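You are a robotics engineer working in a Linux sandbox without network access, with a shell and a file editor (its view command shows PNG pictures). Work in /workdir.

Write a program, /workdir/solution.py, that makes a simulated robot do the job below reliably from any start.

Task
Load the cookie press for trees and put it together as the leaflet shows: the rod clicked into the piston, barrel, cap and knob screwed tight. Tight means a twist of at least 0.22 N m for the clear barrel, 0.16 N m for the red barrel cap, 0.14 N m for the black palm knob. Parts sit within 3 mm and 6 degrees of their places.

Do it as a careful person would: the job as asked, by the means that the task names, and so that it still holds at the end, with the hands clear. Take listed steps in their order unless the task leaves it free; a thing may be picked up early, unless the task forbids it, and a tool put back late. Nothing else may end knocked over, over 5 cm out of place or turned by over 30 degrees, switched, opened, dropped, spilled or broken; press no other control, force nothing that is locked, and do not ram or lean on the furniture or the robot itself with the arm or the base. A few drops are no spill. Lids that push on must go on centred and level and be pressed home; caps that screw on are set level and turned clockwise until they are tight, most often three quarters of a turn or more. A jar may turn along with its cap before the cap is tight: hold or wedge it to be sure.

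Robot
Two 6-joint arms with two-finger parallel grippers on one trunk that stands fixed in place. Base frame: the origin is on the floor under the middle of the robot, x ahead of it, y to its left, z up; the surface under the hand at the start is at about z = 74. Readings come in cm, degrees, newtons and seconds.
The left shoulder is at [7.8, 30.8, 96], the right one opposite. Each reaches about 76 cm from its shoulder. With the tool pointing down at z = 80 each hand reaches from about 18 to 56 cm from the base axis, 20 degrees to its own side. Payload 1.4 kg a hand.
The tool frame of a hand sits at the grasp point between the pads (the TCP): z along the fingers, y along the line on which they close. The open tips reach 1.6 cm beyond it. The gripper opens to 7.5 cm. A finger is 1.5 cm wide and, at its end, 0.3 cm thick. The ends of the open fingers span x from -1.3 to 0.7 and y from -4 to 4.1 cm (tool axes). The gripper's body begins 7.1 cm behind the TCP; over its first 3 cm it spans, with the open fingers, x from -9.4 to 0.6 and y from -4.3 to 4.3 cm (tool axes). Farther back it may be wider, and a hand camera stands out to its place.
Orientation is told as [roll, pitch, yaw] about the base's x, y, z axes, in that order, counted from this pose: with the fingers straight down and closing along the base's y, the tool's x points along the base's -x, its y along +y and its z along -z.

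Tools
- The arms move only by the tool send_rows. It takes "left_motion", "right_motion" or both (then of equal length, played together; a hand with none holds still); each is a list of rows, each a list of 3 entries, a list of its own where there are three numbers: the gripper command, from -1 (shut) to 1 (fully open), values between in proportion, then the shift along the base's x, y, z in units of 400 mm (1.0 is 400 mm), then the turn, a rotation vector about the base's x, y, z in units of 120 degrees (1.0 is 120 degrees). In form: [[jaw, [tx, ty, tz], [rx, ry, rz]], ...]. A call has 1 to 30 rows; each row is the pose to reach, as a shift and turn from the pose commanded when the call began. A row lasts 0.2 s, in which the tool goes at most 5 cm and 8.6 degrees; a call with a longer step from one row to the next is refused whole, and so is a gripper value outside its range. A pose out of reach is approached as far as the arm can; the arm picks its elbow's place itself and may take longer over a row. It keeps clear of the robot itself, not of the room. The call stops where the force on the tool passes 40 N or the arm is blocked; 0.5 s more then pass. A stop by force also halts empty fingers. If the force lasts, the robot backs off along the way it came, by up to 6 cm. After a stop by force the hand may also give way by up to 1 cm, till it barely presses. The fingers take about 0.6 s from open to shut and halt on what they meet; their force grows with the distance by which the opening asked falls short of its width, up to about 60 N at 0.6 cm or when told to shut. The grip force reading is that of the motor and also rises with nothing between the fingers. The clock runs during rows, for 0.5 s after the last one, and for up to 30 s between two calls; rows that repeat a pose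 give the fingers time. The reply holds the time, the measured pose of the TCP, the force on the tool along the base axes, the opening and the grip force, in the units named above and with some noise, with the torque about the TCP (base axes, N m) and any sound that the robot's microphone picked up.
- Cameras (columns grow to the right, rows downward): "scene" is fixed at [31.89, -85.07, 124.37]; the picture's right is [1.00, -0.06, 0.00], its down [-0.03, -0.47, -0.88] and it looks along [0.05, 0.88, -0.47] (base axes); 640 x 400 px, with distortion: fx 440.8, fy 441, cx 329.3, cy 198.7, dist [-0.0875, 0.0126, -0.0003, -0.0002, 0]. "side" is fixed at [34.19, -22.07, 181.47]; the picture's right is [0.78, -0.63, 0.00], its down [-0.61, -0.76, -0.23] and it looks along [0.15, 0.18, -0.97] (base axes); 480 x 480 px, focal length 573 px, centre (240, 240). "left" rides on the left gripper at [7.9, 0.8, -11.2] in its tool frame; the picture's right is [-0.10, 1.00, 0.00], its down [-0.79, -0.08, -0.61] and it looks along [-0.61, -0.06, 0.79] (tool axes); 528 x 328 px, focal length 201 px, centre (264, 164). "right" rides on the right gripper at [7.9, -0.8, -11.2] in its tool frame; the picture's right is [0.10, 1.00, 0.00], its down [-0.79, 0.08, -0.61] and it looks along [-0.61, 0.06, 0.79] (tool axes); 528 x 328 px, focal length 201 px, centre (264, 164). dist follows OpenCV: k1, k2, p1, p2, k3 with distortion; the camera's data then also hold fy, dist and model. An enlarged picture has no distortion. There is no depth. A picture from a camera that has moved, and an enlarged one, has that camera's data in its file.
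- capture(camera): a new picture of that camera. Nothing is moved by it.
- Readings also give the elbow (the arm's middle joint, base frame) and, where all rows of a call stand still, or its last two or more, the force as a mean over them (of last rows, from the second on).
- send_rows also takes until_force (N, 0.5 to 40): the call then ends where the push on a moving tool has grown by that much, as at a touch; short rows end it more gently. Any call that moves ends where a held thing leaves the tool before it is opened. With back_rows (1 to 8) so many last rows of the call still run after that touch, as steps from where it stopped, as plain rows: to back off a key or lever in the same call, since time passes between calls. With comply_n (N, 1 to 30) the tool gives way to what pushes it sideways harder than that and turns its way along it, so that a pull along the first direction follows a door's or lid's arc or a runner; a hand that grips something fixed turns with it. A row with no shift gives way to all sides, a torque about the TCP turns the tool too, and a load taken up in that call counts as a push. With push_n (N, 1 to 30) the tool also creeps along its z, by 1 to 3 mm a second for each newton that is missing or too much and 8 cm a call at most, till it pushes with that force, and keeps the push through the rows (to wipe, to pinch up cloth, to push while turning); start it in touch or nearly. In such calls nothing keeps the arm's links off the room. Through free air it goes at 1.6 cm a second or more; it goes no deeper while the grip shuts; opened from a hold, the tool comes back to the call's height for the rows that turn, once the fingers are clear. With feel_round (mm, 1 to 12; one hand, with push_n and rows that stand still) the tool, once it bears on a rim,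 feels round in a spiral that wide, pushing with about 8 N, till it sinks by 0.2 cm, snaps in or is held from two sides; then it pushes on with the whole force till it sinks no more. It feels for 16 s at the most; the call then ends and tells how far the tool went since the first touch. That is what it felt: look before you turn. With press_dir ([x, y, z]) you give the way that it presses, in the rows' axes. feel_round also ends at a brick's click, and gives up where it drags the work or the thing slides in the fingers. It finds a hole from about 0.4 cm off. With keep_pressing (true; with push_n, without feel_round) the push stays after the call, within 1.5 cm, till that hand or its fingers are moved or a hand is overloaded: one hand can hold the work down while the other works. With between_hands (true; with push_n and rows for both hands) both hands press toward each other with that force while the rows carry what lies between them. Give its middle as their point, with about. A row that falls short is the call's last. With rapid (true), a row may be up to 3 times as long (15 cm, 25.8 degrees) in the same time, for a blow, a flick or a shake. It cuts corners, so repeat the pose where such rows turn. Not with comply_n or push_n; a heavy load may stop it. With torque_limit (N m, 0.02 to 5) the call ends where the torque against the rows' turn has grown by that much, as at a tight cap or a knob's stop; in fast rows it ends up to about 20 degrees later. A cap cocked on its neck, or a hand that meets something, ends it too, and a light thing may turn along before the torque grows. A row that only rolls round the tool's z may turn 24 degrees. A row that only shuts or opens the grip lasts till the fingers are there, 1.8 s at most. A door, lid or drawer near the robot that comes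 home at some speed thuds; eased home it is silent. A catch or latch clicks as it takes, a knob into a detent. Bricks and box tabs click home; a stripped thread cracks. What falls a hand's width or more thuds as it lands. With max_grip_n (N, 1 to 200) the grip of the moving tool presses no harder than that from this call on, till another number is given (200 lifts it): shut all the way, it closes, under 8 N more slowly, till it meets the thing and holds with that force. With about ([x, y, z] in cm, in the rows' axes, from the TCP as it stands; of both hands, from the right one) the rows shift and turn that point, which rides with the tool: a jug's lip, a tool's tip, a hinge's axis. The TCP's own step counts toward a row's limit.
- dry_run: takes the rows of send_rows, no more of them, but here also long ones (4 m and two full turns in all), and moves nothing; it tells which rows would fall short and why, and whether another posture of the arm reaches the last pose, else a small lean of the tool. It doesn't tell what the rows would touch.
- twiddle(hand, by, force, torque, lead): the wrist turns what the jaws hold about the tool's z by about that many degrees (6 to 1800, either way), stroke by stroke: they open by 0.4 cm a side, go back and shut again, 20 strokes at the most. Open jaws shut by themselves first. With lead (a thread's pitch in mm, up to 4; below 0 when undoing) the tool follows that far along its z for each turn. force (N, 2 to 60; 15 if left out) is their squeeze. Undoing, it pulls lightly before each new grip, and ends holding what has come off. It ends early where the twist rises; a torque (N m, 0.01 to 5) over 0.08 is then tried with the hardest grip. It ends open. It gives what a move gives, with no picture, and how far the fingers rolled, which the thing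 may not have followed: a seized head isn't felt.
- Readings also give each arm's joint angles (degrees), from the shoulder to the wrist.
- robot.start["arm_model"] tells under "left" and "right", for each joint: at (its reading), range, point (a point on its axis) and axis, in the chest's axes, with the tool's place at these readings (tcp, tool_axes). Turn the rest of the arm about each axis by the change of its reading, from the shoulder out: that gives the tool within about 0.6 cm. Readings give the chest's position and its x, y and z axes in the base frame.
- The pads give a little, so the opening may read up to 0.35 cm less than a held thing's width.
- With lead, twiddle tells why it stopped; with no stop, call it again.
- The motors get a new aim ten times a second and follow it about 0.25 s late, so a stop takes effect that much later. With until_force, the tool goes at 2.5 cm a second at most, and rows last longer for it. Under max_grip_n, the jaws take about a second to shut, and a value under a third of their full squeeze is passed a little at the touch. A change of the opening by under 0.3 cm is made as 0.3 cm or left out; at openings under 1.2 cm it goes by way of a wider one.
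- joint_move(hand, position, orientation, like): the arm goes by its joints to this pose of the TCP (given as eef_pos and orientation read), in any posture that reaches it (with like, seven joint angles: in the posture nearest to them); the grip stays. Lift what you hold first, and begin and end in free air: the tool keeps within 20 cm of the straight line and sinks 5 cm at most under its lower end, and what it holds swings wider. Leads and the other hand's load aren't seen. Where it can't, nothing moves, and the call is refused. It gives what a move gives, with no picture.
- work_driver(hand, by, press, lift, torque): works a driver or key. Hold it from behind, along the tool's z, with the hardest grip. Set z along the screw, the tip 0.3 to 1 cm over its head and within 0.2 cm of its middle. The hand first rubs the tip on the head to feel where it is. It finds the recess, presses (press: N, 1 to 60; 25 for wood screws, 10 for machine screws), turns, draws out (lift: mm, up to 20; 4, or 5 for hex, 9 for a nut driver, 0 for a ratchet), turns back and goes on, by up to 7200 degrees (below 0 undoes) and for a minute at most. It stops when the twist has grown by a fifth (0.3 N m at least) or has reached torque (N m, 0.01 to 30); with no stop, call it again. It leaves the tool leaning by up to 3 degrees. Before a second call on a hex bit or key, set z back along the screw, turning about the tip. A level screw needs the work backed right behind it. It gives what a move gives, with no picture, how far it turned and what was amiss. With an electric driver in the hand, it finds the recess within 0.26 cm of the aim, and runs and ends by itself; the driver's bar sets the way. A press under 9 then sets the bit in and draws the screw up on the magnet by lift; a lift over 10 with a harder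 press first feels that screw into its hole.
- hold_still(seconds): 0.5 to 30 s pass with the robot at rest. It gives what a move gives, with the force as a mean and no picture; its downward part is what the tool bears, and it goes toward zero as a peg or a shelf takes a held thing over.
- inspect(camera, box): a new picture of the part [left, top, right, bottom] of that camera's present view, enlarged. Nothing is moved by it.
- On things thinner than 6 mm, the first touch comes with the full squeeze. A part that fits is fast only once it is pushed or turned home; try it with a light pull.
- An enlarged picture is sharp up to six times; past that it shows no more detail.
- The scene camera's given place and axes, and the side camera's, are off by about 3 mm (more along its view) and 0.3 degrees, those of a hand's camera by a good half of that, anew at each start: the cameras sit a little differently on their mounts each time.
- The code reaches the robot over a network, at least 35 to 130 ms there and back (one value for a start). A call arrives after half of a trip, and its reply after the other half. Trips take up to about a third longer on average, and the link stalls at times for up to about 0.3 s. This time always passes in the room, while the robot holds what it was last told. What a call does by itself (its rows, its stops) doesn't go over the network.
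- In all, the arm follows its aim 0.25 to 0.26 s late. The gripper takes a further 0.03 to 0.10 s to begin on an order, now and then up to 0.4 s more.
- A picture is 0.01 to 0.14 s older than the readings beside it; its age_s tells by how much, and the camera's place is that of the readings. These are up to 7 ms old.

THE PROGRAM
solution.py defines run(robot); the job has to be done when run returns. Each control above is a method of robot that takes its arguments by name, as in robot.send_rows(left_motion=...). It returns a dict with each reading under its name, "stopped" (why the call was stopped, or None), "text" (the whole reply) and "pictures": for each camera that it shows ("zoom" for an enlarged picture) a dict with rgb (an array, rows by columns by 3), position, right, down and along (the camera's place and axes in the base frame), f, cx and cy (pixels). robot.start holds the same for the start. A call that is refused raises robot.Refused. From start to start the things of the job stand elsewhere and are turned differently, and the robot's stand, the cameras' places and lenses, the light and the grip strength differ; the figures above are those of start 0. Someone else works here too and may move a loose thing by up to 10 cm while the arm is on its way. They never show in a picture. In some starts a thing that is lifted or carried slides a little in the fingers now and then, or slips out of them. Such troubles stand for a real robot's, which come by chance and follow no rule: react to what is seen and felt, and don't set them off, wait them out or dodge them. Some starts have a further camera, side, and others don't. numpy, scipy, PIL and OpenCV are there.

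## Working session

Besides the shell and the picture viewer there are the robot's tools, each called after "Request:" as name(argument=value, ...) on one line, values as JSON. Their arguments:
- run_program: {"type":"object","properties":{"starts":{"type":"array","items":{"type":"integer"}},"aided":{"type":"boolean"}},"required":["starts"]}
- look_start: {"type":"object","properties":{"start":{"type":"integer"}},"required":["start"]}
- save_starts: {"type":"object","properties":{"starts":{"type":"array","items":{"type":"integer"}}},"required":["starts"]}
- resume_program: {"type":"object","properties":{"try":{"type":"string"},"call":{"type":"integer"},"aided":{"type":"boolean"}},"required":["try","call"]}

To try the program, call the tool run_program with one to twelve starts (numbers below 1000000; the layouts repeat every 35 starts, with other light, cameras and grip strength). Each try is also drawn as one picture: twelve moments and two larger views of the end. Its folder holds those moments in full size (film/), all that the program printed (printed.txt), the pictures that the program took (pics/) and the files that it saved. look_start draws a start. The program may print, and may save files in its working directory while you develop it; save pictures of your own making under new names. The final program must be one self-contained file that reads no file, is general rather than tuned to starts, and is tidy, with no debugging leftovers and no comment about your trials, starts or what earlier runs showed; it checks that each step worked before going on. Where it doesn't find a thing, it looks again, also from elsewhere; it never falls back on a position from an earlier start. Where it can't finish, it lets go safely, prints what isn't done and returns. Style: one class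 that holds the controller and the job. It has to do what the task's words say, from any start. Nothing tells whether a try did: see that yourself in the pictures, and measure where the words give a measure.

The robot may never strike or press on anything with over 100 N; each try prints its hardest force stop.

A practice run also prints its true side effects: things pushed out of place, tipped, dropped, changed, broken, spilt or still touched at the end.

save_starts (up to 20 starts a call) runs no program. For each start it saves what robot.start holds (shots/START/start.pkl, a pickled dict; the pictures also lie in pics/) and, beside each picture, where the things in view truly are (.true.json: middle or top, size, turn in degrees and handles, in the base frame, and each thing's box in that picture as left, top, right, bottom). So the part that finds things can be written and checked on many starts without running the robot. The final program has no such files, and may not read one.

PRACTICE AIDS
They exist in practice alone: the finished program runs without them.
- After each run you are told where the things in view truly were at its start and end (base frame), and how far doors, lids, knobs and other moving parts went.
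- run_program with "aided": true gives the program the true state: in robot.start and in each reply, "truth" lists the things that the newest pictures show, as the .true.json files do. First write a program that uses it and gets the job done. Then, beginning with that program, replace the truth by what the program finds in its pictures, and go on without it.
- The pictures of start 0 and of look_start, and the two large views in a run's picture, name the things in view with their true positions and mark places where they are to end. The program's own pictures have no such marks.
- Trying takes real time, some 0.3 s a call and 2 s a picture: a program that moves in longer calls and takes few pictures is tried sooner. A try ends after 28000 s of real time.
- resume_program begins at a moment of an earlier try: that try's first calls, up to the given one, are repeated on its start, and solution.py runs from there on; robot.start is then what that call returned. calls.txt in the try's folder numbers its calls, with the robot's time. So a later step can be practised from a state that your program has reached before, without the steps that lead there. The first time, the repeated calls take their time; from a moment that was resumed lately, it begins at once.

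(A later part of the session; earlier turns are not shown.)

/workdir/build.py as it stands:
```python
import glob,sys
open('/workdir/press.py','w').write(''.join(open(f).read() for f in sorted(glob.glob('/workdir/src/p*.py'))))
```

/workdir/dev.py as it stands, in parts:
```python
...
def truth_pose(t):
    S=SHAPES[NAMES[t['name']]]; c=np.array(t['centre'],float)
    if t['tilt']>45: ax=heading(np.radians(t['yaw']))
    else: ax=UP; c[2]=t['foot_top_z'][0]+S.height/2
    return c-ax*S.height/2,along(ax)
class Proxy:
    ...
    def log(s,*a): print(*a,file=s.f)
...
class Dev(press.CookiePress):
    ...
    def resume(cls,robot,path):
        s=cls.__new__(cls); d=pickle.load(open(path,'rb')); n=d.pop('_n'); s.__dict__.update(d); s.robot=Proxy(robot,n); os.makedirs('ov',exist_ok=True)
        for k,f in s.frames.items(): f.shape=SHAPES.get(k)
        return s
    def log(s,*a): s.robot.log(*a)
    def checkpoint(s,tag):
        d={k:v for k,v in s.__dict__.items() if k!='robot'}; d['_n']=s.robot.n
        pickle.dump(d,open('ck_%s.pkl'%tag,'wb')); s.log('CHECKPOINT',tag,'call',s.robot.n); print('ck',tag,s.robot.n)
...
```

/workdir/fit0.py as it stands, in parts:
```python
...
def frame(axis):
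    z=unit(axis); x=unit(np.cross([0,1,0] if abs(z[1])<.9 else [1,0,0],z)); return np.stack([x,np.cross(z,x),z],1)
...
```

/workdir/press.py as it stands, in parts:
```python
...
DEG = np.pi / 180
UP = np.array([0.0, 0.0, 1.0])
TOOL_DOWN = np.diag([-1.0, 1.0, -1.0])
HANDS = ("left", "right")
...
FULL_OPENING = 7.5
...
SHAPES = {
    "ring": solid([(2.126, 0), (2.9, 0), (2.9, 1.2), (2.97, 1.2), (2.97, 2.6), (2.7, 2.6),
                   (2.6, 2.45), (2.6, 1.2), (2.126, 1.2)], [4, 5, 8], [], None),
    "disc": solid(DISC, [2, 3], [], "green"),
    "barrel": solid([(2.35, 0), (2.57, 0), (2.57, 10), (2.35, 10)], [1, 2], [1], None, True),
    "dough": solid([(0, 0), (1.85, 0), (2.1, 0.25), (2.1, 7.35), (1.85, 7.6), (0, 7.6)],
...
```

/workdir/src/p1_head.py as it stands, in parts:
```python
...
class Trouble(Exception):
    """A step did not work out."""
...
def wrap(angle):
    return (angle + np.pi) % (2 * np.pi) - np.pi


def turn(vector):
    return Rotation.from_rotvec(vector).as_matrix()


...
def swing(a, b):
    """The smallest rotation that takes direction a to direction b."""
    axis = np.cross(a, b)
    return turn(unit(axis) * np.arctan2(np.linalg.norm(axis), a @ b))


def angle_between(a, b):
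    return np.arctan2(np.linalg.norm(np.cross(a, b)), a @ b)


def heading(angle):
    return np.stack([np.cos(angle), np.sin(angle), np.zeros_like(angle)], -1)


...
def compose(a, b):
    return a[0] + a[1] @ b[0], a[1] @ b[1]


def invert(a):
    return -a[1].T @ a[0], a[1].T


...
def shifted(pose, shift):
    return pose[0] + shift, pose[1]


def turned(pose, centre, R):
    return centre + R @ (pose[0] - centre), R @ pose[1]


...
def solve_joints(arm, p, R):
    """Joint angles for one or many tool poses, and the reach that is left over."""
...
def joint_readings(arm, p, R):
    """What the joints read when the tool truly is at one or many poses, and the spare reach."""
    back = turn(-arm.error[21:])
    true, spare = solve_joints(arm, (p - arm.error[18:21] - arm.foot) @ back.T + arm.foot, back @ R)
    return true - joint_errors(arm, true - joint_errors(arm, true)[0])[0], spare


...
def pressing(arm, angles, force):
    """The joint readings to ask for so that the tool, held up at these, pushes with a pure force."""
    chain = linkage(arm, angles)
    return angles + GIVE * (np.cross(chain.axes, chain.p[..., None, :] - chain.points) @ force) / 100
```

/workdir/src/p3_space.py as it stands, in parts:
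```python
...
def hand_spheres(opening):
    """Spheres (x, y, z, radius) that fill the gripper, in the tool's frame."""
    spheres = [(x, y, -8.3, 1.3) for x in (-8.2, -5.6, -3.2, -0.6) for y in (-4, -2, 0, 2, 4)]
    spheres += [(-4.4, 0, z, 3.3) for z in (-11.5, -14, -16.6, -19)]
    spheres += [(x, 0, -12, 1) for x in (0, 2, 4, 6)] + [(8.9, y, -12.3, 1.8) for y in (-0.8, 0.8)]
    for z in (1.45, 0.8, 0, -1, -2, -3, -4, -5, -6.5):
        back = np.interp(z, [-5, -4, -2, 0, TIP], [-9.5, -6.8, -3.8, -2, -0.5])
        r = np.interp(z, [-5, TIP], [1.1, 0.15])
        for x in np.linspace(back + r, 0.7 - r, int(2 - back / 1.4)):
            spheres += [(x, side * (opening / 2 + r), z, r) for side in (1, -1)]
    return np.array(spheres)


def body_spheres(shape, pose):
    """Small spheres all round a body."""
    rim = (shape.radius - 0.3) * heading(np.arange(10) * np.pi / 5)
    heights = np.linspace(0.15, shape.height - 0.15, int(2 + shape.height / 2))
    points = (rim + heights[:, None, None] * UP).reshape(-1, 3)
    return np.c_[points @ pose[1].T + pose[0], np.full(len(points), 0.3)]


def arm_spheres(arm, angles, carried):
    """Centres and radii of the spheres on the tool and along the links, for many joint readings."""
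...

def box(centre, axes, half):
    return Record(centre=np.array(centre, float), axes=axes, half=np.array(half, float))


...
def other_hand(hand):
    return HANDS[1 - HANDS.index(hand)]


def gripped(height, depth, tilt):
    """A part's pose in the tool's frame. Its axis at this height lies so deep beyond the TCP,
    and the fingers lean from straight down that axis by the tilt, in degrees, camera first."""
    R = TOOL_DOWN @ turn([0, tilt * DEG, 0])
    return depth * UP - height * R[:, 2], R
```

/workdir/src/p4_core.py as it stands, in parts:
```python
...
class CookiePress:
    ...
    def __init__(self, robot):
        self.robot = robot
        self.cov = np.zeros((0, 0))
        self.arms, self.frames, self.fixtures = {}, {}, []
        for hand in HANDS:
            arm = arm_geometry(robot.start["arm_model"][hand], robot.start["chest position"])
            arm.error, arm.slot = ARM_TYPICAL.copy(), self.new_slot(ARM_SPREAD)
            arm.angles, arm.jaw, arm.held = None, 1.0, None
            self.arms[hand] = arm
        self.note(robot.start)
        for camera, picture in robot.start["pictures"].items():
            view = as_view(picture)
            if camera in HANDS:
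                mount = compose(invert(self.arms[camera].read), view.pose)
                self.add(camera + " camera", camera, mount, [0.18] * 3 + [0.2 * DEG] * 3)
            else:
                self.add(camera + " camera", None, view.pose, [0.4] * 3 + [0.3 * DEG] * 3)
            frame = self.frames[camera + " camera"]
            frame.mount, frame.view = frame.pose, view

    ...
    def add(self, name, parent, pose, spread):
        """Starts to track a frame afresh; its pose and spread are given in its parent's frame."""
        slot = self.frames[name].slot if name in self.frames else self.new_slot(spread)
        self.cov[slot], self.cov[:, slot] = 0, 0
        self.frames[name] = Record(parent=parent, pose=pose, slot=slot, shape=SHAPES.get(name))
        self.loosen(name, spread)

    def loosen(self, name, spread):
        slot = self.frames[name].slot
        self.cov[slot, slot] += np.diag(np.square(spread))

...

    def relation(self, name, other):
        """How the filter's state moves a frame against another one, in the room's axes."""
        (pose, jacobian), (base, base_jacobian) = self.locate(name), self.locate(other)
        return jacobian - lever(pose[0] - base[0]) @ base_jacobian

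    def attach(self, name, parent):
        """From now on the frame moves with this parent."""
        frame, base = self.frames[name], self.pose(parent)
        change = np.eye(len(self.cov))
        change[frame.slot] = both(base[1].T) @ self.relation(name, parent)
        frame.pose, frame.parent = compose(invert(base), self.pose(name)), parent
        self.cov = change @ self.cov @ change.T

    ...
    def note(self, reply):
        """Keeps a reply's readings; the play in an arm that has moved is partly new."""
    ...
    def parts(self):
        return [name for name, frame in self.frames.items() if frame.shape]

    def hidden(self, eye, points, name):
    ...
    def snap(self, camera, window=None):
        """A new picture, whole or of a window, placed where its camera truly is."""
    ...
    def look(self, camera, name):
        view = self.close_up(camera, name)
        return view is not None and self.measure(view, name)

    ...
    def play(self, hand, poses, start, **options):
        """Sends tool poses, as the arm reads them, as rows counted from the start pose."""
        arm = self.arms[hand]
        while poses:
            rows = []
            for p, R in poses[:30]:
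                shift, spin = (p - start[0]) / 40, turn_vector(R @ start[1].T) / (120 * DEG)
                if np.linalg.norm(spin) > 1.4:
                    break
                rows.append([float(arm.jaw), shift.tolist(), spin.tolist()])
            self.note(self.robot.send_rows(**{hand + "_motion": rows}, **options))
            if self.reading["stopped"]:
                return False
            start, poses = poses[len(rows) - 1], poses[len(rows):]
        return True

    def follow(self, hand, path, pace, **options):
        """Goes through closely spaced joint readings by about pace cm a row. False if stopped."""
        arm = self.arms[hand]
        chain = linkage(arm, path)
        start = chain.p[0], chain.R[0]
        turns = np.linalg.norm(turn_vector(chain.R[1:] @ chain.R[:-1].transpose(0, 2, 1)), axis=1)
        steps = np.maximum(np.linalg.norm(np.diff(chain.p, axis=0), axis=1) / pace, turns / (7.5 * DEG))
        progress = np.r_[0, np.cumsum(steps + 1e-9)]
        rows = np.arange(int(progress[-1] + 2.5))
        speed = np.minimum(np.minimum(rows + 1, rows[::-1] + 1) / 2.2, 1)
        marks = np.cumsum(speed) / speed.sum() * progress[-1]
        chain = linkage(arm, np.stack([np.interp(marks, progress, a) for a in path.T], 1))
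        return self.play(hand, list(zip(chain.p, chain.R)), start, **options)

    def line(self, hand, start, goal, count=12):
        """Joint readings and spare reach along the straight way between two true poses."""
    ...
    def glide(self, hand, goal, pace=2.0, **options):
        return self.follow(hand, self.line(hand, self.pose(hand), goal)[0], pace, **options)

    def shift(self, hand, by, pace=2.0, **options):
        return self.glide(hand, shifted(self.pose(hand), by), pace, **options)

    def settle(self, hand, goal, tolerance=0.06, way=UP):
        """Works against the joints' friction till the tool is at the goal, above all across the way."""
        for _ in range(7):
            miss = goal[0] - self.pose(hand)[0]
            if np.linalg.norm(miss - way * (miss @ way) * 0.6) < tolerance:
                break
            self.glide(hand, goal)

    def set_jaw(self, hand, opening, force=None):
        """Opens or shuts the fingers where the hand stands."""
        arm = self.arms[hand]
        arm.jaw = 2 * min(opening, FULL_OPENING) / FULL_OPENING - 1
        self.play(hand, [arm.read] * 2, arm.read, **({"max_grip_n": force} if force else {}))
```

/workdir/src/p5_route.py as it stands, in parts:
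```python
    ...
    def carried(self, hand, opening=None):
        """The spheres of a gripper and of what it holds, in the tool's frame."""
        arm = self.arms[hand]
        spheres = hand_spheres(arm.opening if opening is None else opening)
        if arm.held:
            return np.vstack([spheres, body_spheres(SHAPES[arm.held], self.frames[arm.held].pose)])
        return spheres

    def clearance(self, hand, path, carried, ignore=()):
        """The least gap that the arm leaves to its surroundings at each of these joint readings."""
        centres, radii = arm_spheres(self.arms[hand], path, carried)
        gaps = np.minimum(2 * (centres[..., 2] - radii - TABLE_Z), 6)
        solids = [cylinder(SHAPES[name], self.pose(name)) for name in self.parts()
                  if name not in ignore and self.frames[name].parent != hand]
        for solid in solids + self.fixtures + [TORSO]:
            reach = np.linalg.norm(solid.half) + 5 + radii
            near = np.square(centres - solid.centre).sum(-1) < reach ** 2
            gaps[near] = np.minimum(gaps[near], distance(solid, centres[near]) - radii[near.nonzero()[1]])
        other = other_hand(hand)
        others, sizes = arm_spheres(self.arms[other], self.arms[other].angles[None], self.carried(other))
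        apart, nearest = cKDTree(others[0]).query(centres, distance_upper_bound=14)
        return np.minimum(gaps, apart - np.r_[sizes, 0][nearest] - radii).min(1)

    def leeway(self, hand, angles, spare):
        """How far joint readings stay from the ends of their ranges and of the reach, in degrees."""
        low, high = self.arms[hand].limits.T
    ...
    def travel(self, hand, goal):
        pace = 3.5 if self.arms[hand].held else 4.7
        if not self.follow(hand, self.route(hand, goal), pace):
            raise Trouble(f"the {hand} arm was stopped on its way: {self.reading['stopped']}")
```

View /workdir/v/a.png

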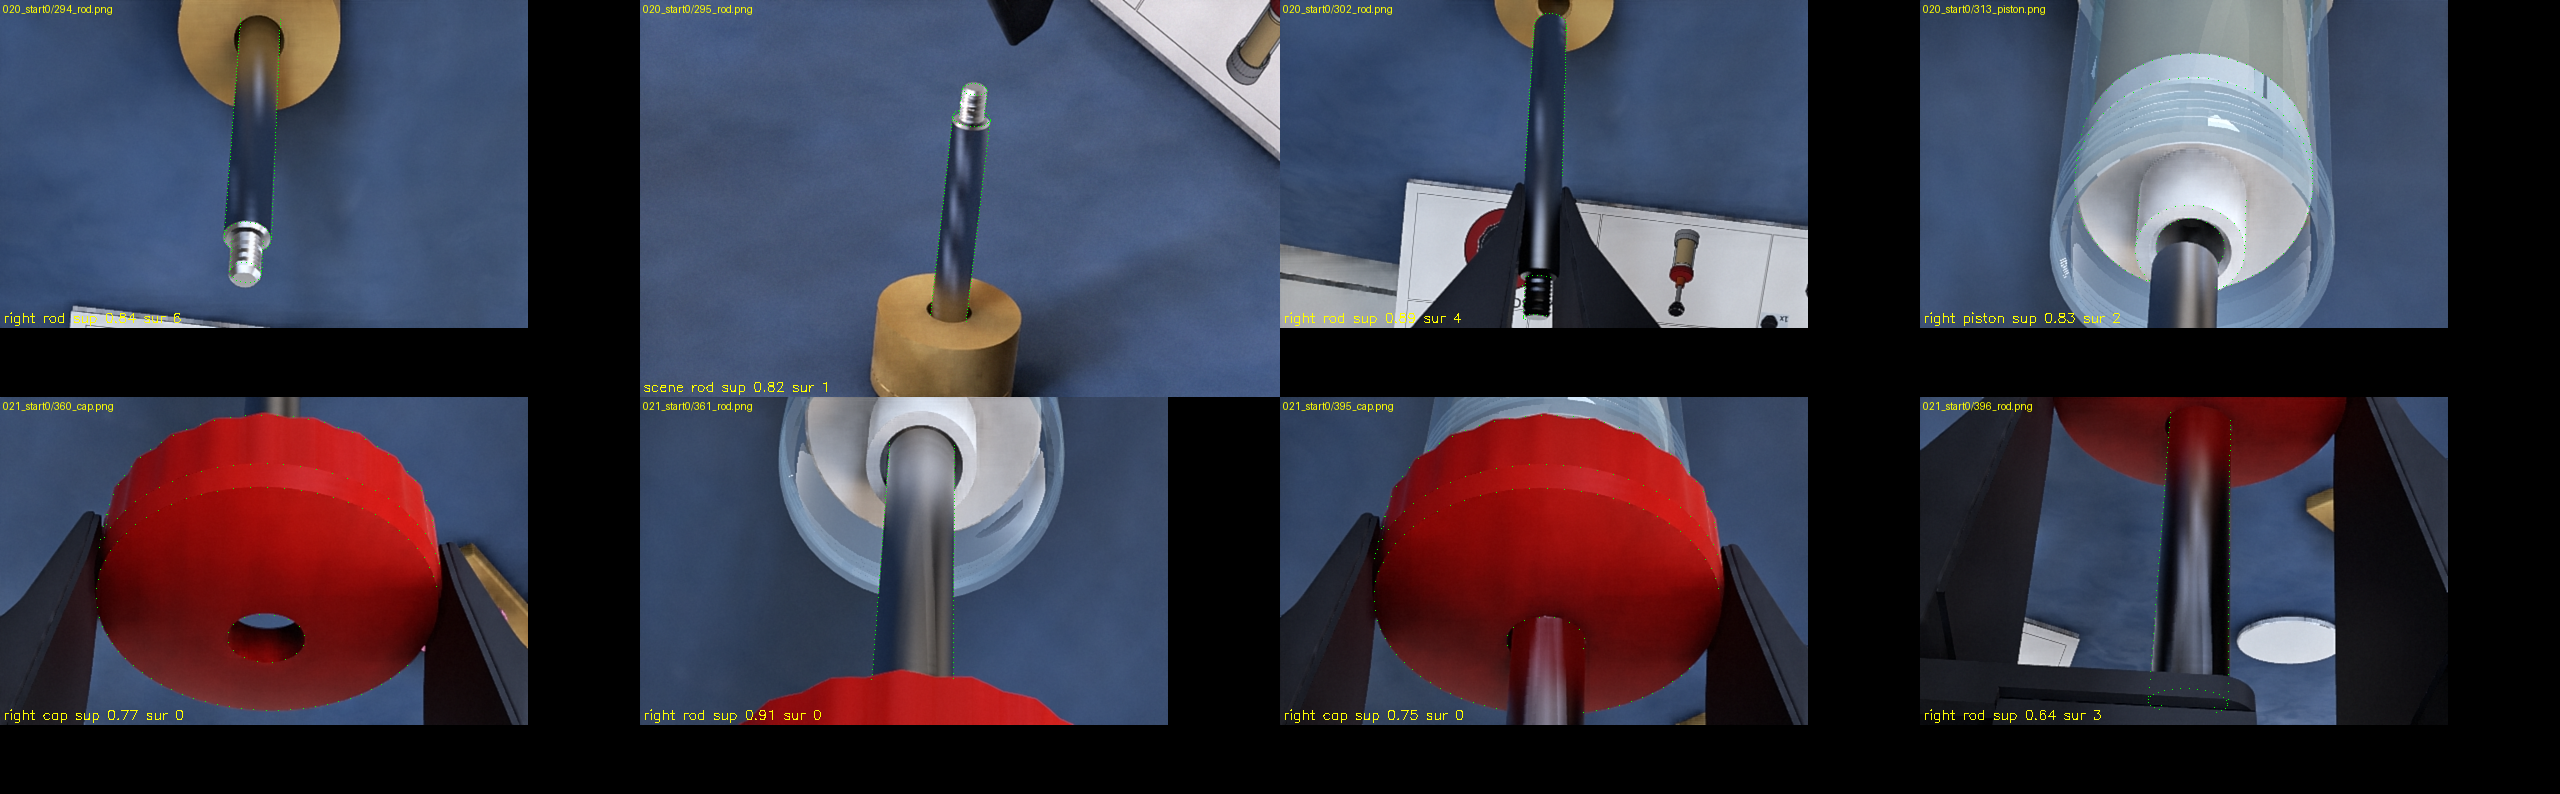

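```bash
cd /workdir && python3 - <<'E'
import re
p='src/p3_space.py'; s=open(p).read()
s=s.replace('''    spheres = [(x, y, -8.3, 1.3) for x in (-8.2, -5.6, -3.2, -0.6) for y in (-4, -2, 0, 2, 4)]
''','''    spheres = [(x, y, -8.3, 1.3) for x in (-8.2, -5.6, -3.2, -0.6) for y in (-4, -2, 0, 2, 4)]
    spheres += [(x, y, -6.3, 0.9) for x in (-8.5, -0.2) for y in (-2.4, -1.2, 0, 1.2, 2.4)]
''')
s=s.replace('''    """A part's pose in the tool's frame. Its axis at this height lies so deep beyond the TCP,
    and the fingers lean from straight down that axis by the tilt, in degrees, camera first."""
    R = TOOL_DOWN @ turn([0, tilt * DEG, 0])
    return depth * UP - height * R[:, 2], R
''','''    """A part's pose in the tool's frame. Its axis at this height lies so deep beyond the TCP, and
    the tool leans from straight down that axis by the tilt, in degrees, camera side down."""
    R = TOOL_DOWN @ turn([0, tilt * DEG, 0])
    return depth * UP - height * R[:, 2], R


def holds(height, depth, *tilts):
    return [gripped(height, depth, tilt) for tilt in tilts]


def spun(pose, grip, angles):
    """Tool poses for a grip, given in a part's frame, turned by these angles about its axis."""
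    spins = pose[1] @ turn(np.outer(angles, UP))
    return pose[0] + spins @ grip[0], spins @ grip[1]


def longest_run(free):
    """The indices of the longest unbroken run in a ring of truth values."""
    count, best, length = len(free), (0, 0), 0
    for k in range(2 * count):
        length = min(length + 1, count) if free[k % count] else 0
        best = max(best, (length, -k))
    return np.arange(1 - best[0] - best[1], 1 - best[1]) % count


SPINS = np.arange(0, 360, 7.5) * DEG


# ---------------------------------------------------------------- what goes where

def fitting(guide, entry, seat, width, squeeze, good, spare=(), rim=None, two_way=False):
    """A part goes in along the axis of its guide, meets it with its foot at the entry height and
    comes to rest at the seat. It is so wide where it is held. With the good holds it can be
    fitted, with the spare ones only moved; the fingers have to stay above the rim."""
    return Record(guide=guide, entry=entry, seat=seat, width=width, squeeze=squeeze, good=good,
                  spare=good + list(spare), rim=rim, two_way=two_way)


FITS = {
    "ring": fitting(None, 0, 0, 5.9, 30, holds(1.8, 0.6, 0, 15, 30, -15), holds(2.2, 0.6, 42)),
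    "disc": fitting("ring", 2.6, 1.2, 5.0, 20, holds(0.15, 1.4, 0) + holds(0.15, 1.1, 15, 30),
                    holds(0.15, 1.0, 42), rim=2.6, two_way=True),
    "barrel": fitting("ring", 2.6, 2.1, 5.05, 35, holds(9, 0, 0) + holds(7.5, 0.3, 30, -45, -60, 60),
                      holds(5, 0.3, 45, 75, 90, -75, -90), two_way=True),
    "dough": fitting("barrel", 10, 0, 4.1, 3, holds(6.2, 1.6, 0, 15) + holds(6.6, 1, 30, 45, -45),
                     holds(3.8, 0.5, 60, 90, -60, -90), rim=10, two_way=True),
    "piston": fitting("barrel", 10, 7.6, 1.9, 25, holds(1, 1.6, 0) + holds(1.3, 1.3, 15, 30),
                      holds(1.6, 1.1, 42), rim=9.4),
    "rod": fitting("piston", 2.2, 0.8, 1.1, 60, holds(8, 0.5, 0, 15, 30, -20),
                   holds(8, 0.5, 45, 60, -45)),
    "cap": fitting("rod", 11, 1.0, 5.9, 40, holds(0.55, 1.5, -13), holds(0.9, 1.1, 0, 15, 30, 42)),
    "collar": fitting("rod", 11, 2.5, 2.1, 20, holds(1.2, 1.4, 0, -15) + holds(1.4, 1.2, 15, 30),
                      holds(1.5, 1, 42), rim=5.4, two_way=True),
    "knob": fitting("rod", 11, 10.5, 4.05, 40, holds(1.9, 0.8, 0), holds(1.9, 0.7, 15, 30, 42)),
}
''')
open(p,'w').write(s)

p='src/p4_core.py'; s=open(p).read()
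s=s.replace('''            self.arms[hand] = arm
        self.note(robot.start)
''','''            self.arms[hand] = arm
        self.note(robot.start)
        for arm in self.arms.values():
            arm.aim = arm.read
''')
s=s.replace('''    def relation(self''','''    def root(self, name):
        """The part at the bottom of a part's stack, or the hand that holds that stack."""
        parent = None if name in HANDS else self.frames[name].parent
        return self.root(parent) if parent else name

    def relation(self''')
s=s.replace('''            self.note(self.robot.send_rows(**{hand + "_motion": rows}, **options))
            if self.reading["stopped"]:
                return False
            start, poses = poses[len(rows) - 1], poses[len(rows):]
        return True
''','''            self.note(self.robot.send_rows(**{hand + "_motion": rows}, **options))
            end, poses = poses[len(rows) - 1], poses[len(rows):]
            arm.aim = arm.aim[0] + end[0] - start[0], end[1] @ start[1].T @ arm.aim[1]
            start, stopped = end, self.reading["stopped"]
            if stopped:
                arm.aim = arm.read
            self.mind_load(hand)
            if stopped:
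                return False
        return True

    def mind_load(self, hand):
        """Notices when a part has left the fingers."""
        arm = self.arms[hand]
        if arm.held and self.reading["stopped"]:
            self.note(self.robot.hold_still(seconds=1))
        if arm.held and arm.opening < 0.75 * arm.width:
            name, arm.held = arm.held, None
            self.forget(name)
            raise Trouble(f"the {name} slipped out of the {hand} hand")
''')
s=s.replace('''    def set_jaw(self''','''    def relax(self, hand):
        """Takes back whatever the arm has been told beyond the place where it is."""
        arm = self.arms[hand]
        self.follow(hand, np.linspace(solve_joints(arm, *arm.aim)[0], arm.angles, 6), 2.5)

    def push(self, hand, force):
        """Presses straight down with about this force until the hand is relaxed."""
        arm = self.arms[hand]
        goal = pressing(arm, arm.angles, -force * UP)
        return self.follow(hand, np.linspace(solve_joints(arm, *arm.aim)[0], goal, 6), 1.5)

    def set_jaw(self''')
s=s.replace('''    def loosen(self, name, spread):''','''    def forget(self, name):
        """The part is no longer where it was thought to be."""
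        self.attach(name, None)
        self.frames[name].shape = None

    def loosen(self, name, spread):''')
s=s.replace('''        return [name for name, frame in self.frames.items() if frame.shape]
''','''        """The things whose places are known."""
        return [name for name, frame in self.frames.items() if frame.shape
                and (self.root(name) in HANDS or self.frames[self.root(name)].shape)]

    def stack(self, name):
        """A part and all that is joined to it."""
        return [other for other in self.parts() if self.root(other) == self.root(name)]
''')
open(p,'w').write(s)

p='src/p5_route.py'; s=open(p).read()
s=s.replace('''        arm = self.arms[hand]
        spheres = hand_spheres(arm.opening if opening is None else opening)
        if arm.held:
            return np.vstack([spheres, body_spheres(SHAPES[arm.held], self.frames[arm.held].pose)])
        return spheres

    def clearance(self, hand, path, carried, ignore=()):
        """The least gap that the arm leaves to its surroundings at each of these joint readings."""
''','''        back = invert(self.pose(hand))
        load = [body_spheres(SHAPES[name], compose(back, self.pose(name))) for name in self.stack(hand)]
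        return np.vstack([hand_spheres(self.arms[hand].opening if opening is None else opening)] + load)

    def clearance(self, hand, path, carried, ignore=()):
        """The least gap that the arm leaves to its surroundings at each of these joint readings."""
''')
s=s.replace("if name not in ignore and self.frames[name].parent != hand]","if name not in ignore and self.root(name) != hand]")
s=s.replace('''        other = other_hand(hand)
        others, sizes = arm_spheres(self.arms[other], self.arms[other].angles[None], self.carried(other))
        apart, nearest = cKDTree(others[0]).query(centres, distance_upper_bound=14)
        return np.minimum(gaps, apart - np.r_[sizes, 0][nearest] - radii).min(1)
''','''        other = other_hand(hand)
        if other in ignore:
            return gaps.min(1)
        spheres = arm_spheres(self.arms[other], self.arms[other].angles[None],
                              hand_spheres(self.arms[other].opening))
        return np.minimum(gaps.min(1), gaps_to(spheres, centres, radii))
''')
s+='''
    def park(self, hand):
        """Takes an idle hand out of the way, to its own side."""
        side = 1 if hand == "left" else -1
        home = np.array([24, 38 * side, 104]), turn(20 * DEG * side * UP) @ TOOL_DOWN
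        if np.linalg.norm(self.pose(hand)[0] - home[0]) > 3:
            self.travel(hand, home)
'''
open(p,'w').write(s)
p='src/p3_space.py'; s=open(p).read()
s=s.replace('''def box(centre''','''def gaps_to(spheres, centres, radii):
    """The least gap between the spheres of an arm that stands and each of many sets of spheres."""
    apart, nearest = cKDTree(spheres[0][0]).query(centres, distance_upper_bound=14)
    return (apart - np.r_[spheres[1], 0][nearest] - radii).min(1)


def box(centre''')
open(p,'w').write(s)
E
cat > src/p6_grasp.py <<'E'

    # ---- taking and setting down

    def merits(self, hand, pose, grip, opening, rise, ignore):
        """How well the hand can come down by the rise to each spin of a grip on a part."""
        p, R = spun(pose, grip, SPINS)
        stages = [joint_readings(self.arms[hand], p + share * rise * UP, R) for share in (0, 0.4, 1)]
        leeway = np.min([self.leeway(hand, *stage) for stage in stages], 0)
        merit, usable = np.full(len(SPINS), -np.inf), np.flatnonzero(leeway > 3)
        if len(usable):
            spheres, ignore = hand_spheres(opening), [other_hand(hand), *ignore]
            gap = np.min([self.clearance(hand, angles[usable], spheres, ignore) for angles, _ in stages], 0)
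            merit[usable] = (np.where(gap > 0.1, 2 * np.sqrt(np.clip(gap, 0, 2.5)), -np.inf)
                             + np.minimum(leeway[usable], 20) / 10
                             - abs(stages[0][0][usable, 4:]).sum(1) / 3)
        return merit

    def stance(self, hand, pose, hold, opening, rise, ignore):
        """The merit of the best way to have a part at this pose with this hold, and the tool's
        pose in the part's frame for it."""
        merit = self.merits(hand, pose, invert(hold), opening, rise, ignore)
        return merit.max(), turned(invert(hold), np.zeros(3), turn(SPINS[merit.argmax()] * UP))

    def choose(self, name, choices, goals):
        """The best hand and hold to take a part to one of the goals, or None.
        A goal is a pose, the rise above it that is needed, and the parts to be ignored there."""
        fit, (p, R), plans = FITS[name], self.pose(name), []
        ends = [(p, R), (p + R[:, 2] * SHAPES[name].height, R * [1, -1, -1])][:1 + fit.two_way]
        near = self.stack(name) + ["holder"] * (name == "rod")
        for hand in HANDS:
            for rank, hold in enumerate(choices):
                opening = min(fit.width + 2, FULL_OPENING)
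                takes = [self.stance(hand, pose, hold, opening, 5, near) + (pose,) for pose in ends]
                merit, grip, pose = max(takes, key=lambda take: take[0])
                for goal in goals if merit > -np.inf else ():
                    there = self.stance(hand, goal[0], hold, fit.width + 1, goal[1], near + goal[2])[0]
                    plans.append(Record(merit=merit + there - 0.3 * rank, hand=hand, grip=grip,
                                        pose=pose, opening=opening, goal=goal[0]))
        return max((plan for plan in plans if plan.merit > -np.inf), key=lambda plan: plan.merit,
                   default=None)

    def check(self, camera, *names):
        """Makes sure that a loose part or a stack is still about where it was, and measures it."""
        root = self.root(names[0])
        for doubt in (0.05, 0.5):
            self.loosen(root, [doubt, doubt, 0.01, 0.003, 0.003, doubt / 10])
            if sum([self.look(camera, name) for name in names]):
                return
        if not any(self.look("scene", name) for name in names):
            self.forget(root)
            raise Trouble(f"the {names[0]} is not where it was")

    def check_load(self, hand):
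        """Measures how the held part sits in the fingers, in which it may have slid."""
        name = self.arms[hand].held
        for doubt in (0.04, 0.5):
            self.loosen(name, [doubt, 0.02, doubt, 0.005, doubt / 3, 0.005])
            if self.look(hand, name):
                return
        raise Trouble(f"the {name} is not seen in the {hand} hand")

    def clasp(self, hand, width, squeeze):
        """Shuts the fingers on something that should be so wide."""
        arm = self.arms[hand]
        self.set_jaw(hand, 0, squeeze)
        if abs(arm.opening - width) > 0.45:
            raise Trouble(f"the {hand} hand shut to {arm.opening} cm instead of {width}")
        arm.width = arm.opening

    def take(self, name, plan):
        hand, fit = plan.hand, FITS[name]
        self.frames[name].pose = plan.pose

        def above(rise):
            return shifted(compose(self.pose(name), plan.grip), rise * UP)

        self.park(other_hand(hand))
        self.set_jaw(hand, plan.opening)
        self.travel(hand, above(5))
        self.check(hand, name)
        self.look("scene", name)
        self.glide(hand, above(1.2))
        self.check(hand, name)
        self.glide(hand, above(0), 0.6)
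        self.settle(hand, above(0), 0.09 if name in ("disc", "piston") else 0.15)
        self.clasp(hand, fit.width, fit.squeeze)
        self.attach(name, hand)
        self.arms[hand].held = name
        self.loosen(name, [0.1, 0.15, 0.1, 2 * DEG, 2 * DEG, 2 * DEG])
        self.shift(hand, 5 * UP)
        self.check_load(hand)

    def let_go(self, hand, margin=1.2):
        """Opens the fingers by the margin; what they held stays where it is."""
        arm = self.arms[hand]
        self.relax(hand)
        if arm.held:
            self.attach(arm.held, None)
            self.loosen(arm.held, [0.15, 0.15, 0.1, DEG, DEG, DEG])
            arm.held = None
        self.set_jaw(hand, arm.opening + margin)

    def holding(self, hand, point, axis=UP):
        """The tool's pose that puts the held part's foot at the point, with its axis as given."""
        p, R = self.pose(self.arms[hand].held)
        return shifted(turned(self.pose(hand), p, swing(R[:, 2], axis)), point - p)

    def bring(self, hand, goal, rise, ignore):
        """Carries the held part to so high above the goal."""
        arm = self.arms[hand]
        merit, grip = self.stance(hand, goal, self.frames[arm.held].pose, arm.width + 1, rise, ignore)
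        if merit == -np.inf:
            raise Trouble(f"the {hand} hand can't bring the {arm.held} to its place")
        self.travel(hand, shifted(compose(goal, grip), rise * UP))
        self.check_load(hand)

    def set_down(self, hand, goal):
        """Puts the held part on the table at the goal."""
        arm, name = self.arms[hand], self.arms[hand].held
        self.bring(hand, goal, 3, [])
        self.glide(hand, self.holding(hand, goal[0] + 0.8 * UP, goal[1][:, 2]))
        self.check_load(hand)
        for _ in range(6):
            self.glide(hand, self.holding(hand, goal[0] - 0.25 * UP, goal[1][:, 2]), 0.4)
            if arm.force[2] > 1.5:
                break
        self.let_go(hand)
        self.rest(name, np.r_[self.pose(name)[0][:2], goal[0][2]], goal[1], 0.3)
        self.shift(hand, 5 * UP)
        self.check(hand, name)

    def rest(self, name, p, R, doubt):
        """Tracks a part afresh that stands or lies on something level."""
        self.add(name, None, (p, R), [doubt, doubt, 0.03, 0.004, 0.004, doubt / 5 * (abs(R[2, 2]) < 0.5)])

    def fetch(self, name, goal):
        """Gets a part into a hand that can take it to the goal, if need be by way of a free spot."""
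        for _ in range(3):
            self.find(name)
            plan = self.choose(name, FITS[name].good, [goal])
            if plan:
                self.take(name, plan)
                return plan.hand
            spots = [((spot, np.eye(3)), 3, []) for spot in self.free_spots(name)]
            plan = self.choose(name, FITS[name].spare, spots)
            if not plan:
                break
            self.take(name, plan)
            self.set_down(plan.hand, plan.goal)
        raise Trouble(f"no hand can take the {name}")
E
cat > src/p7_job.py <<'E'

    # ---- fitting parts together

    def on_axis(self, guide, height):
        p, R = self.pose(guide)
        return p + height * R[:, 2]

    def height(self, name, guide):
        """How high a part's foot is along its guide."""
        p, R = self.pose(guide)
        return (self.pose(name)[0] - p) @ R[:, 2]

    def lowest_foot(self, hand, fit):
        """How low the held part can go before the fingers meet the rim."""
        if fit.rim is None:
            return fit.seat
        p, R = self.frames[self.arms[hand].held].pose
        spheres = hand_spheres(fit.width + 0.8)
        return max(fit.seat, fit.rim + 0.15 - ((spheres[:, :3] - p) @ R[:, 2] - spheres[:, 3]).min())

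    def line_up(self, hand, fit):
        """Holds the part just above its entry, in line with its guide."""
        for tolerance in (0.15, 0.07, 0.05):
            self.settle(hand, self.holding(hand, self.on_axis(fit.guide, fit.entry + 0.7)), tolerance)
            if tolerance > 0.05:
                self.check_load(hand)
                self.check(hand, fit.guide)

    def sink(self, hand, fit, depth):
        """Lowers the held part along its guide to this height. False if it catches on the way."""
        arm = self.arms[hand]
        for _ in range(20):
            height = self.height(arm.held, fit.guide)
            if height < depth + 0.15 or arm.force[2] > 4 and height < depth + 0.35:
                return True
            if arm.force[2] > 4 and not self.wiggle(hand, fit):
                return False
            goal = max(depth, self.height(arm.held, fit.guide) - 1.5)
            self.glide(hand, self.holding(hand, self.on_axis(fit.guide, goal)), 0.5)
        return False

    def wiggle(self, hand, fit):
        """Feels round in a spiral under a light push. True if the held part has dropped in."""
        arm = self.arms[hand]
        self.relax(hand)
        start, height = self.pose(hand), self.height(arm.held, fit.guide)
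        self.push(hand, 4)
        for inner, outer in ((0, 0.3), (0.3, 0.5), (0.5, 0.7)):
            share = np.linspace(0, 1, 40)
            offsets = np.interp(share, [0, 0.1, 0.9, 1], [0, inner, outer, 0])[:, None] * heading(14 * share)
            path = joint_readings(arm, start[0] + offsets, np.tile(start[1], (len(share), 1, 1)))[0]
            self.follow(hand, pressing(arm, path, -4 * UP), 0.3)
            if self.height(arm.held, fit.guide) < height - 0.35:
                break
        self.relax(hand)
        return self.height(arm.held, fit.guide) < height - 0.35

    def insert(self, name):
        """Fetches a part and lowers it into its place, or as far as the fingers allow."""
        fit = FITS[name]
        self.find("ring")
        depth = fit.seat if fit.rim is None else max(fit.seat, fit.rim - SHAPES[name].height + 1)
        goal = (self.on_axis(fit.guide, depth), np.eye(3)), fit.entry + 2.5 - depth, self.stack("ring")
        hand = self.fetch(name, goal)
        self.bring(hand, *goal)
        self.check(hand, fit.guide)
        for _ in range(3):
            self.line_up(hand, fit)
            if self.sink(hand, fit, self.lowest_foot(hand, fit)):
                return hand
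            self.glide(hand, self.holding(hand, self.on_axis(fit.guide, fit.entry + 1.5)), 1)
        raise Trouble(f"the {name} does not go in")

    def join(self, name, base, height, play):
        """From now on a part sits on the base, at this height and within so much play."""
        self.add(name, base, (height * UP, np.eye(3)), [play, play, 0.1, play / 6, play / 6, 0])

    def drop_in(self, name, play):
        """Puts in a part that needs no force, and sees that it has come to rest at its seat."""
        fit = FITS[name]
        hand = self.insert(name)
        self.let_go(hand, 0.8)
        self.join(name, fit.guide, fit.seat, play)
        self.loosen(name, [0, 0, 0.25, 0.04, 0.04, 0])
        self.shift(hand, max(self.on_axis(fit.guide, fit.entry)[2] + 3.5 - self.pose(hand)[0][2], 2) * UP)
        self.check(hand, fit.guide)
        self.confirm_seat(hand, name, fit.guide, fit.seat)

    def confirm_seat(self, hand, name, base, seat):
        seen = self.look(hand, name) | self.look("scene", name)
        lean = angle_between(self.pose(name)[1][:, 2], self.pose(base)[1][:, 2])
        if not seen or abs(self.height(name, base) - seat) > 0.3 or lean > 5 * DEG:
            self.forget(name)
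            raise Trouble(f"the {name} does not sit in its place")

    def click_rod(self):
        hand = self.insert("rod")
        for force in (13, 17, 21, 24):
            if not self.push(hand, force) or "snap" in str(self.reading.get("heard")):
                break
        clicked = "snap" in str(self.reading.get("heard"))
        self.relax(hand)
        if not clicked:
            raise Trouble("the rod does not click into the piston")
        self.let_go(hand, 2)
        self.join("rod", "piston", FITS["rod"].seat, 0.02)
        self.loosen("piston", [0.06, 0.06, 0.02, 0.005, 0.005, 0])
        self.shift(hand, 6 * UP)
        self.check(hand, "rod", "barrel")

    # ---- screwing

    def wind(self, hand, name, angle, push=0, pace=3.0, **options):
        """Turns the hand about a part's axis, pressing down meanwhile. False if it is stopped."""
        arm, centre, start = self.arms[hand], self.pose(name)[0], self.pose(hand)
        p, R = spun((centre, np.eye(3)), shifted(start, -centre),
                    np.linspace(0, angle, 2 + int(abs(angle) / (4 * DEG))))
        path = joint_readings(arm, p, R)[0]
        if push:
            path = pressing(arm, path, -push * UP)
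            path = np.vstack([np.linspace(solve_joints(arm, *arm.aim)[0], path[0], 6), path])
        return self.follow(hand, path, pace, **options)

    def sweep(self, hand, name, grip):
        """Which spins of a grip on an upright part the hand can reach."""
        pose = self.pose(name)[0], np.eye(3)
        return self.merits(hand, pose, grip, FULL_OPENING, 0, self.stack(name)) > -np.inf

    def regrip(self, hand, name, grip, spin):
        """Opens the fingers, turns back round a part to this spin of the grip and shuts them."""
        arm, width = self.arms[hand], FITS[name].width

        def goal():
            return compose((self.pose(name)[0], turn(spin * UP)), grip)

        self.let_go(hand, 2)
        self.loosen(self.root(name), [0.3, 0.3, 0.02, 0, 0, 0])
        self.check(hand, name)
        p, R = spun((self.pose(name)[0], np.eye(3)), grip, SPINS)
        now = np.argmin(abs(joint_readings(arm, p, R)[0] - arm.angles).sum(1))
        back = wrap(spin - SPINS[now])
        if abs(joint_readings(arm, *spun((self.pose(name)[0], np.eye(3)), grip, [SPINS[now] + back / 2]))[0][0, 5]) > arm.limits[5, 1]:
            back -= 2 * np.pi * np.sign(back)
        p, R = spun((self.pose(name)[0], np.eye(3)), grip, SPINS[now] + np.linspace(0, back, 40))
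        self.follow(hand, np.vstack([arm.angles, joint_readings(arm, p, R)[0]]), 3)
        self.check(hand, name)
        self.settle(hand, goal(), 0.15)
        self.clasp(hand, width, 60)
E
python3 build.py && python3 -c "import press"
```

```text
(no output)
```

```bash
cd /workdir && python3 - <<'E'
p='src/p3_space.py'; s=open(p).read()
a=s.index('def longest_run'); b=s.index('# ---------------------------------------------------------------- what goes where')
s=s[:a]+'''SPINS = np.arange(-180, 180, 7.5) * DEG


def widest_arc(free):
    """The first and the last spin of the longest unbroken run of free ones."""
    labels, count = ndimage.label(free)
    return SPINS[labels == np.bincount(labels)[1:].argmax() + 1][[0, -1]] if count else np.zeros(2)


'''+s[b:]
s+='''

def thread(base, seat, pitch, twist, hold, steadied, steady_holds, lift=0):
    """A part screws down to the seat on its base and is tightened with this twist, in N m, while
    the other hand holds the steadied part. The stack is lifted where that hand needs the room."""
    return Record(base=base, seat=seat, pitch=pitch, twist=twist, grip=invert(hold),
                  steadied=steadied, steady_holds=steady_holds, lift=lift)


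THREADS = {
    "barrel": thread("ring", 1.5, 0.2, 0.5, gripped(9, 0, 0), "ring", holds(1.3, 0.3, 75, 65), 9),
    "cap": thread("barrel", 8.8, 0.2, 0.4, gripped(0.55, 1.5, -13), "barrel",
                  holds(5.3, 0.3, -62, -55)),
    "knob": thread("rod", 9.85, 0.15, 0.28, gripped(1.9, 0.8, 0), "rod", holds(7.3, 0.5, -65, -75)),
}
'''
open(p,'w').write(s)
p='src/p7_job.py'; s=open(p).read()
a=s.index('    def sweep(self')
s=s[:a]+'''    def facing(self, hand, name):
        """A frame at an upright part's foot, from which the spins of this hand are counted."""
        p = self.pose(name)[0]
        out = p - self.arms[hand].foot
        return p, turn(np.arctan2(out[1], out[0]) * UP)

    def spin(self, hand, name):
        across = self.pose(hand)[1][:, 1] @ self.facing(hand, name)[1]
        return np.arctan2(-across[0], across[1])

    def free_spins(self, hand, name, lift=0):
        pose = shifted(self.facing(hand, name), lift * UP)
        return self.merits(hand, pose, THREADS[name].grip, FULL_OPENING, 0, self.stack(name)) > -np.inf

    def regrip(self, hand, name, spin):
        """Lets go of a part that is being screwed on and takes it again at this spin."""
        def at(spins):
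            return spun(self.facing(hand, name), THREADS[name].grip, spins)

        def goal(spin):
            return tuple(part[0] for part in at([spin]))

        self.let_go(hand, FITS[name].width + 2 - self.arms[hand].opening)
        now = self.spin(hand, name)
        if angle_between(self.pose(hand)[1][:, 2], goal(now)[1][:, 2]) > 10 * DEG:
            self.shift(hand, 7 * UP)
            self.travel(hand, shifted(goal(spin), 5 * UP))
            self.check(hand, name)
        else:
            self.loosen(self.root(name), [0.3, 0.3, 0.02, 0, 0, 0])
            self.check(hand, name)
            path = joint_readings(self.arms[hand], *at(np.linspace(now, spin, 40)))[0]
            self.follow(hand, np.vstack([self.arms[hand].angles, path]), 3)
            self.check(hand, name)
        self.settle(hand, goal(spin), 0.15)
        self.clasp(hand, FITS[name].width, 60)

    def run_down(self, hand, name, turns):
        """Screws a part on with one hand, while the push keeps what is under it from turning."""
        screw, left = THREADS[name], turns * 2 * np.pi
        while left > 0.2:
            low, high = widest_arc(self.free_spins(hand, name))
            if high - low < 40 * DEG:
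                raise Trouble(f"the {hand} hand has no room to turn the {name}")
            stroke = min(high - low, left)
            self.regrip(hand, name, min(high, (low + high + stroke) / 2))
            self.wind(hand, name, -stroke, 10)
            self.relax(hand)
            left -= stroke
            p, R = self.frames[name].pose
            self.frames[name].pose = np.r_[p[:2], max(p[2] - screw.pitch * stroke / 2 / np.pi, screw.seat)], R
            self.loosen(name, [0, 0, 0.04, 0, 0, 0])

    def plan_steadying(self, hand, name):
        """The other hand's grip on the steadied part, and the spins that it leaves to this hand."""
        screw, helper, plans = THREADS[name], other_hand(hand), []
        lift = screw.lift * UP
        free = self.free_spins(hand, name, screw.lift)
        p, R = spun(shifted(self.facing(hand, name), lift), screw.grip, SPINS)
        turning = arm_spheres(self.arms[hand], joint_readings(self.arms[hand], p, R)[0],
                              hand_spheres(FITS[name].width + 2))
        pose = shifted(self.facing(helper, screw.steadied), lift)
        opening = min(FITS[screw.steadied].width + 2.5, FULL_OPENING)
        for hold in screw.steady_holds:
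            merit = np.minimum(*(self.merits(helper, pose, invert(shifted(hold, back * UP)), opening, 0,
                                             self.stack(name)) for back in (0, 6)))
            p, R = spun(pose, invert(hold), SPINS)
            for k in np.flatnonzero(merit > -np.inf):
                angles = joint_readings(self.arms[helper], p[k:k + 1], R[k:k + 1])[0]
                gaps = gaps_to(arm_spheres(self.arms[helper], angles, hand_spheres(opening)), *turning)
                arc = widest_arc(free & (gaps > 1))
                plans.append(Record(merit=merit[k] + 1.5 * min(arc[1] - arc[0], 2.2), arc=arc,
                                    hold=hold, spin=SPINS[k], opening=opening))
        plans = [plan for plan in plans if plan.arc[1] - plan.arc[0] > 40 * DEG]
        if not plans:
            raise Trouble(f"the {helper} hand finds no room to hold the {screw.steadied}")
        return max(plans, key=lambda plan: plan.merit)

    def steady(self, helper, name, plan):
        """The helping hand comes in from the side and grips the part."""
        def goal(back):
            p, R = self.facing(helper, name)
            return compose((p, R @ turn(plan.spin * UP)), invert(shifted(plan.hold, back * UP)))

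        self.set_jaw(helper, plan.opening)
        self.travel(helper, goal(6))
        self.check(helper, name)
        self.glide(helper, goal(2.5))
        self.check(helper, name)
        self.glide(helper, goal(0), 1)
        self.settle(helper, goal(0), 0.15)
        self.clasp(helper, FITS[name].width, 60)

    def twist(self, hand):
        """The clockwise twist that this hand puts on the work, as both wrists feel it."""
        own, other = (self.reading[side + "_wrist_torque"][2] for side in (hand, other_hand(hand)))
        return (own - other) / 2

    def tighten(self, hand, name, arc):
        """Turns a steadied part until the twist is well over what is asked for."""
        for stroke in range(14):
            if stroke:
                self.regrip(hand, name, arc[1])
            for _ in range(25):
                room = self.spin(hand, name) - arc[0]
                if room < 4 * DEG:
                    break
                if self.twist(hand) < 0.1:
                    self.wind(hand, name, -min(room, 12 * DEG), torque_limit=0.12)
                else:
                    self.wind(hand, name, -2 * DEG)
                if self.twist(hand) > THREADS[name].twist:
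                    return self.relax(hand)
        raise Trouble(f"the {name} does not get tight")
'''
open(p,'w').write(s)
E
python3 build.py && cat >> dev.py <<'E'
class Job(Dev):
    """production steps with finding done by the truth"""
    def upgrade(s):
        for a in s.arms.values():
            if not hasattr(a,'aim'): a.aim=a.read; a.width=a.opening
        return s
    def find(s,name):
        if name in s.parts(): return
        s.snap('side'); s.snap('scene'); s.log('FIND by truth',name); p,R=truth_pose(s.robot.truth[name]); s.rest(name,p,R,.2)
    def free_spots(s,name): return [np.array([36.,y,74]) for y in (-20,-15,15,20)]
    def tr(s,*names):
        s.snap('side'); s.log('   TRUE',*['%s %s t%s y%s |'%(n,s.robot.truth[n]['centre'],s.robot.truth[n]['tilt'],s.robot.truth[n]['yaw']) for n in names])
E
cat > solution.py <<'E'
import sys; sys.path.insert(0,'/workdir')
from dev import *
class X(Job):
    def wind(s,hand,name,*a,**k):
        ok=super().wind(hand,name,*a,**k); s.log('  WIND',a,k,'twist %.2f'%s.twist(hand)); s.tr(name,'barrel','rod'); return ok
def run(robot):
    s=X.resume(robot,'/workdir/runs/020_start0/ck_rod_above.pkl').upgrade(); h='right'; arm=s.arms[h]
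    s.attach('ring',None); s.attach('barrel','ring')
    s.log('sink',s.sink(h,FITS['rod'],.8)); s.push(h,13); s.push(h,17); s.relax(h); s.let_go(h,2); s.join('rod','piston',.8,.02); s.loosen("piston", [0.06, 0.06, 0.02, 0.005, 0.005, 0]); s.shift(h,6*UP); s.check(h,'rod','barrel')
    s.checkpoint('rod')
    h=s.insert('cap'); s.tr('cap','barrel'); s.checkpoint('cap_on')
    z=s.height('cap','barrel'); s.log('height',z); s.arms[h].held=None; s.join('cap','barrel',z,.05)
    s.run_down(h,'cap',3.3); s.checkpoint('cap_run')
    plan=s.plan_steadying(h,'cap'); s.log(plan)
    s.regrip(h,'cap',plan.arc[1]); s.steady(other_hand(h),'barrel',plan); s.checkpoint('cap_steady'); s.tighten(h,'cap',plan.arc); s.checkpoint('cap_tight')
E
```

```text
(no output)
```

Request:
resume_program(try="020_start0", call=327, aided=true)

```text
start 0: the program crashed; ended at 551 s after 115 calls; force stops 0; side effects: cp head is still touched; picture: runs/022_start0/film.png
truly, at the start (base frame, cm): foot ring middle [47.3, -2.7, 75.3], turned -17.0 degrees; green tree disc middle [39.0, 31.0, 76.3], turned -90.0 degrees; dough log middle [58.7, 9.8, 77.8], turned 96.0 degrees; white piston middle [39.5, 10.5, 75.1], turned 33.0 degrees; orange stop collar middle [33.0, -26.9, 75.2], turned 61.0 degrees; clear barrel middle [48.3, 10.8, 76.6], turned 106.0 degrees; steel rod middle [55.0, -12.0, 80.1], turned -90.0 degrees; red barrel cap middle [46.9, -37.3, 75.0], turned -166.0 degrees; black palm knob middle [49.4, -21.6, 75.4], turned 46.0 degrees; yellow star disc middle [39.0, 39.5, 76.3], turned -90.0 degrees; pink heart disc middle [39.0, 22.5, 76.3], turned -90.0 degrees; white coaster middle [54.0, 35.0, 74.3], turned -90.0 degrees
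truly, at the end (base frame, cm): foot ring middle [29.8, -3.9, 75.3], turned -16.0 degrees; green tree disc middle [29.8, -3.8, 75.3], turned -154.0 degrees; dough log middle [29.9, -3.8, 79.3], turned -49.0 degrees; white piston middle [29.7, -3.8, 84.2], turned 2.0 degrees; orange stop collar middle [33.0, -26.9, 75.2], turned 61.0 degrees; clear barrel middle [29.8, -3.9, 80.5], turned 22.0 degrees; steel rod middle [29.7, -3.8, 89.4], turned -174.0 degrees; red barrel cap middle [29.8, -3.9, 85.4], turned -21.0 degrees; black palm knob middle [49.4, -21.6, 75.4], turned 46.0 degrees; pink heart disc middle [39.0, 22.5, 76.3], turned -90.0 degrees; yellow star disc middle [39.0, 39.5, 76.3], turned -90.0 degrees; white coaster middle [54.0, 35.0, 74.3], turned -90.0 degrees
ck rod 339
ck cap_on 370
ck cap_run 432
Traceback (most recent call last):
  File "solution.py", line 15, in run
    s.regrip(h,'cap',plan.arc[1]); s.steady(other_hand(h),'barrel',plan); s.checkpoint('cap_steady'); s.tighten(h,'cap',plan.arc); s.checkpoint('cap_tight')
                                   ~~~~~~~~^^^^^^^^^^^^^^^^^^^^^^^^^^^^^
  File "/workdir/press.py", line 1322, in steady
    self.check(helper, name)
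    ~~~~~~~~~~^^^^^^^^^^^^^^
  File "/workdir/press.py", line 1013, in check
    raise Trouble(f"the {names[0]} is not where it was")
press.Trouble: the barrel is not where it was
```

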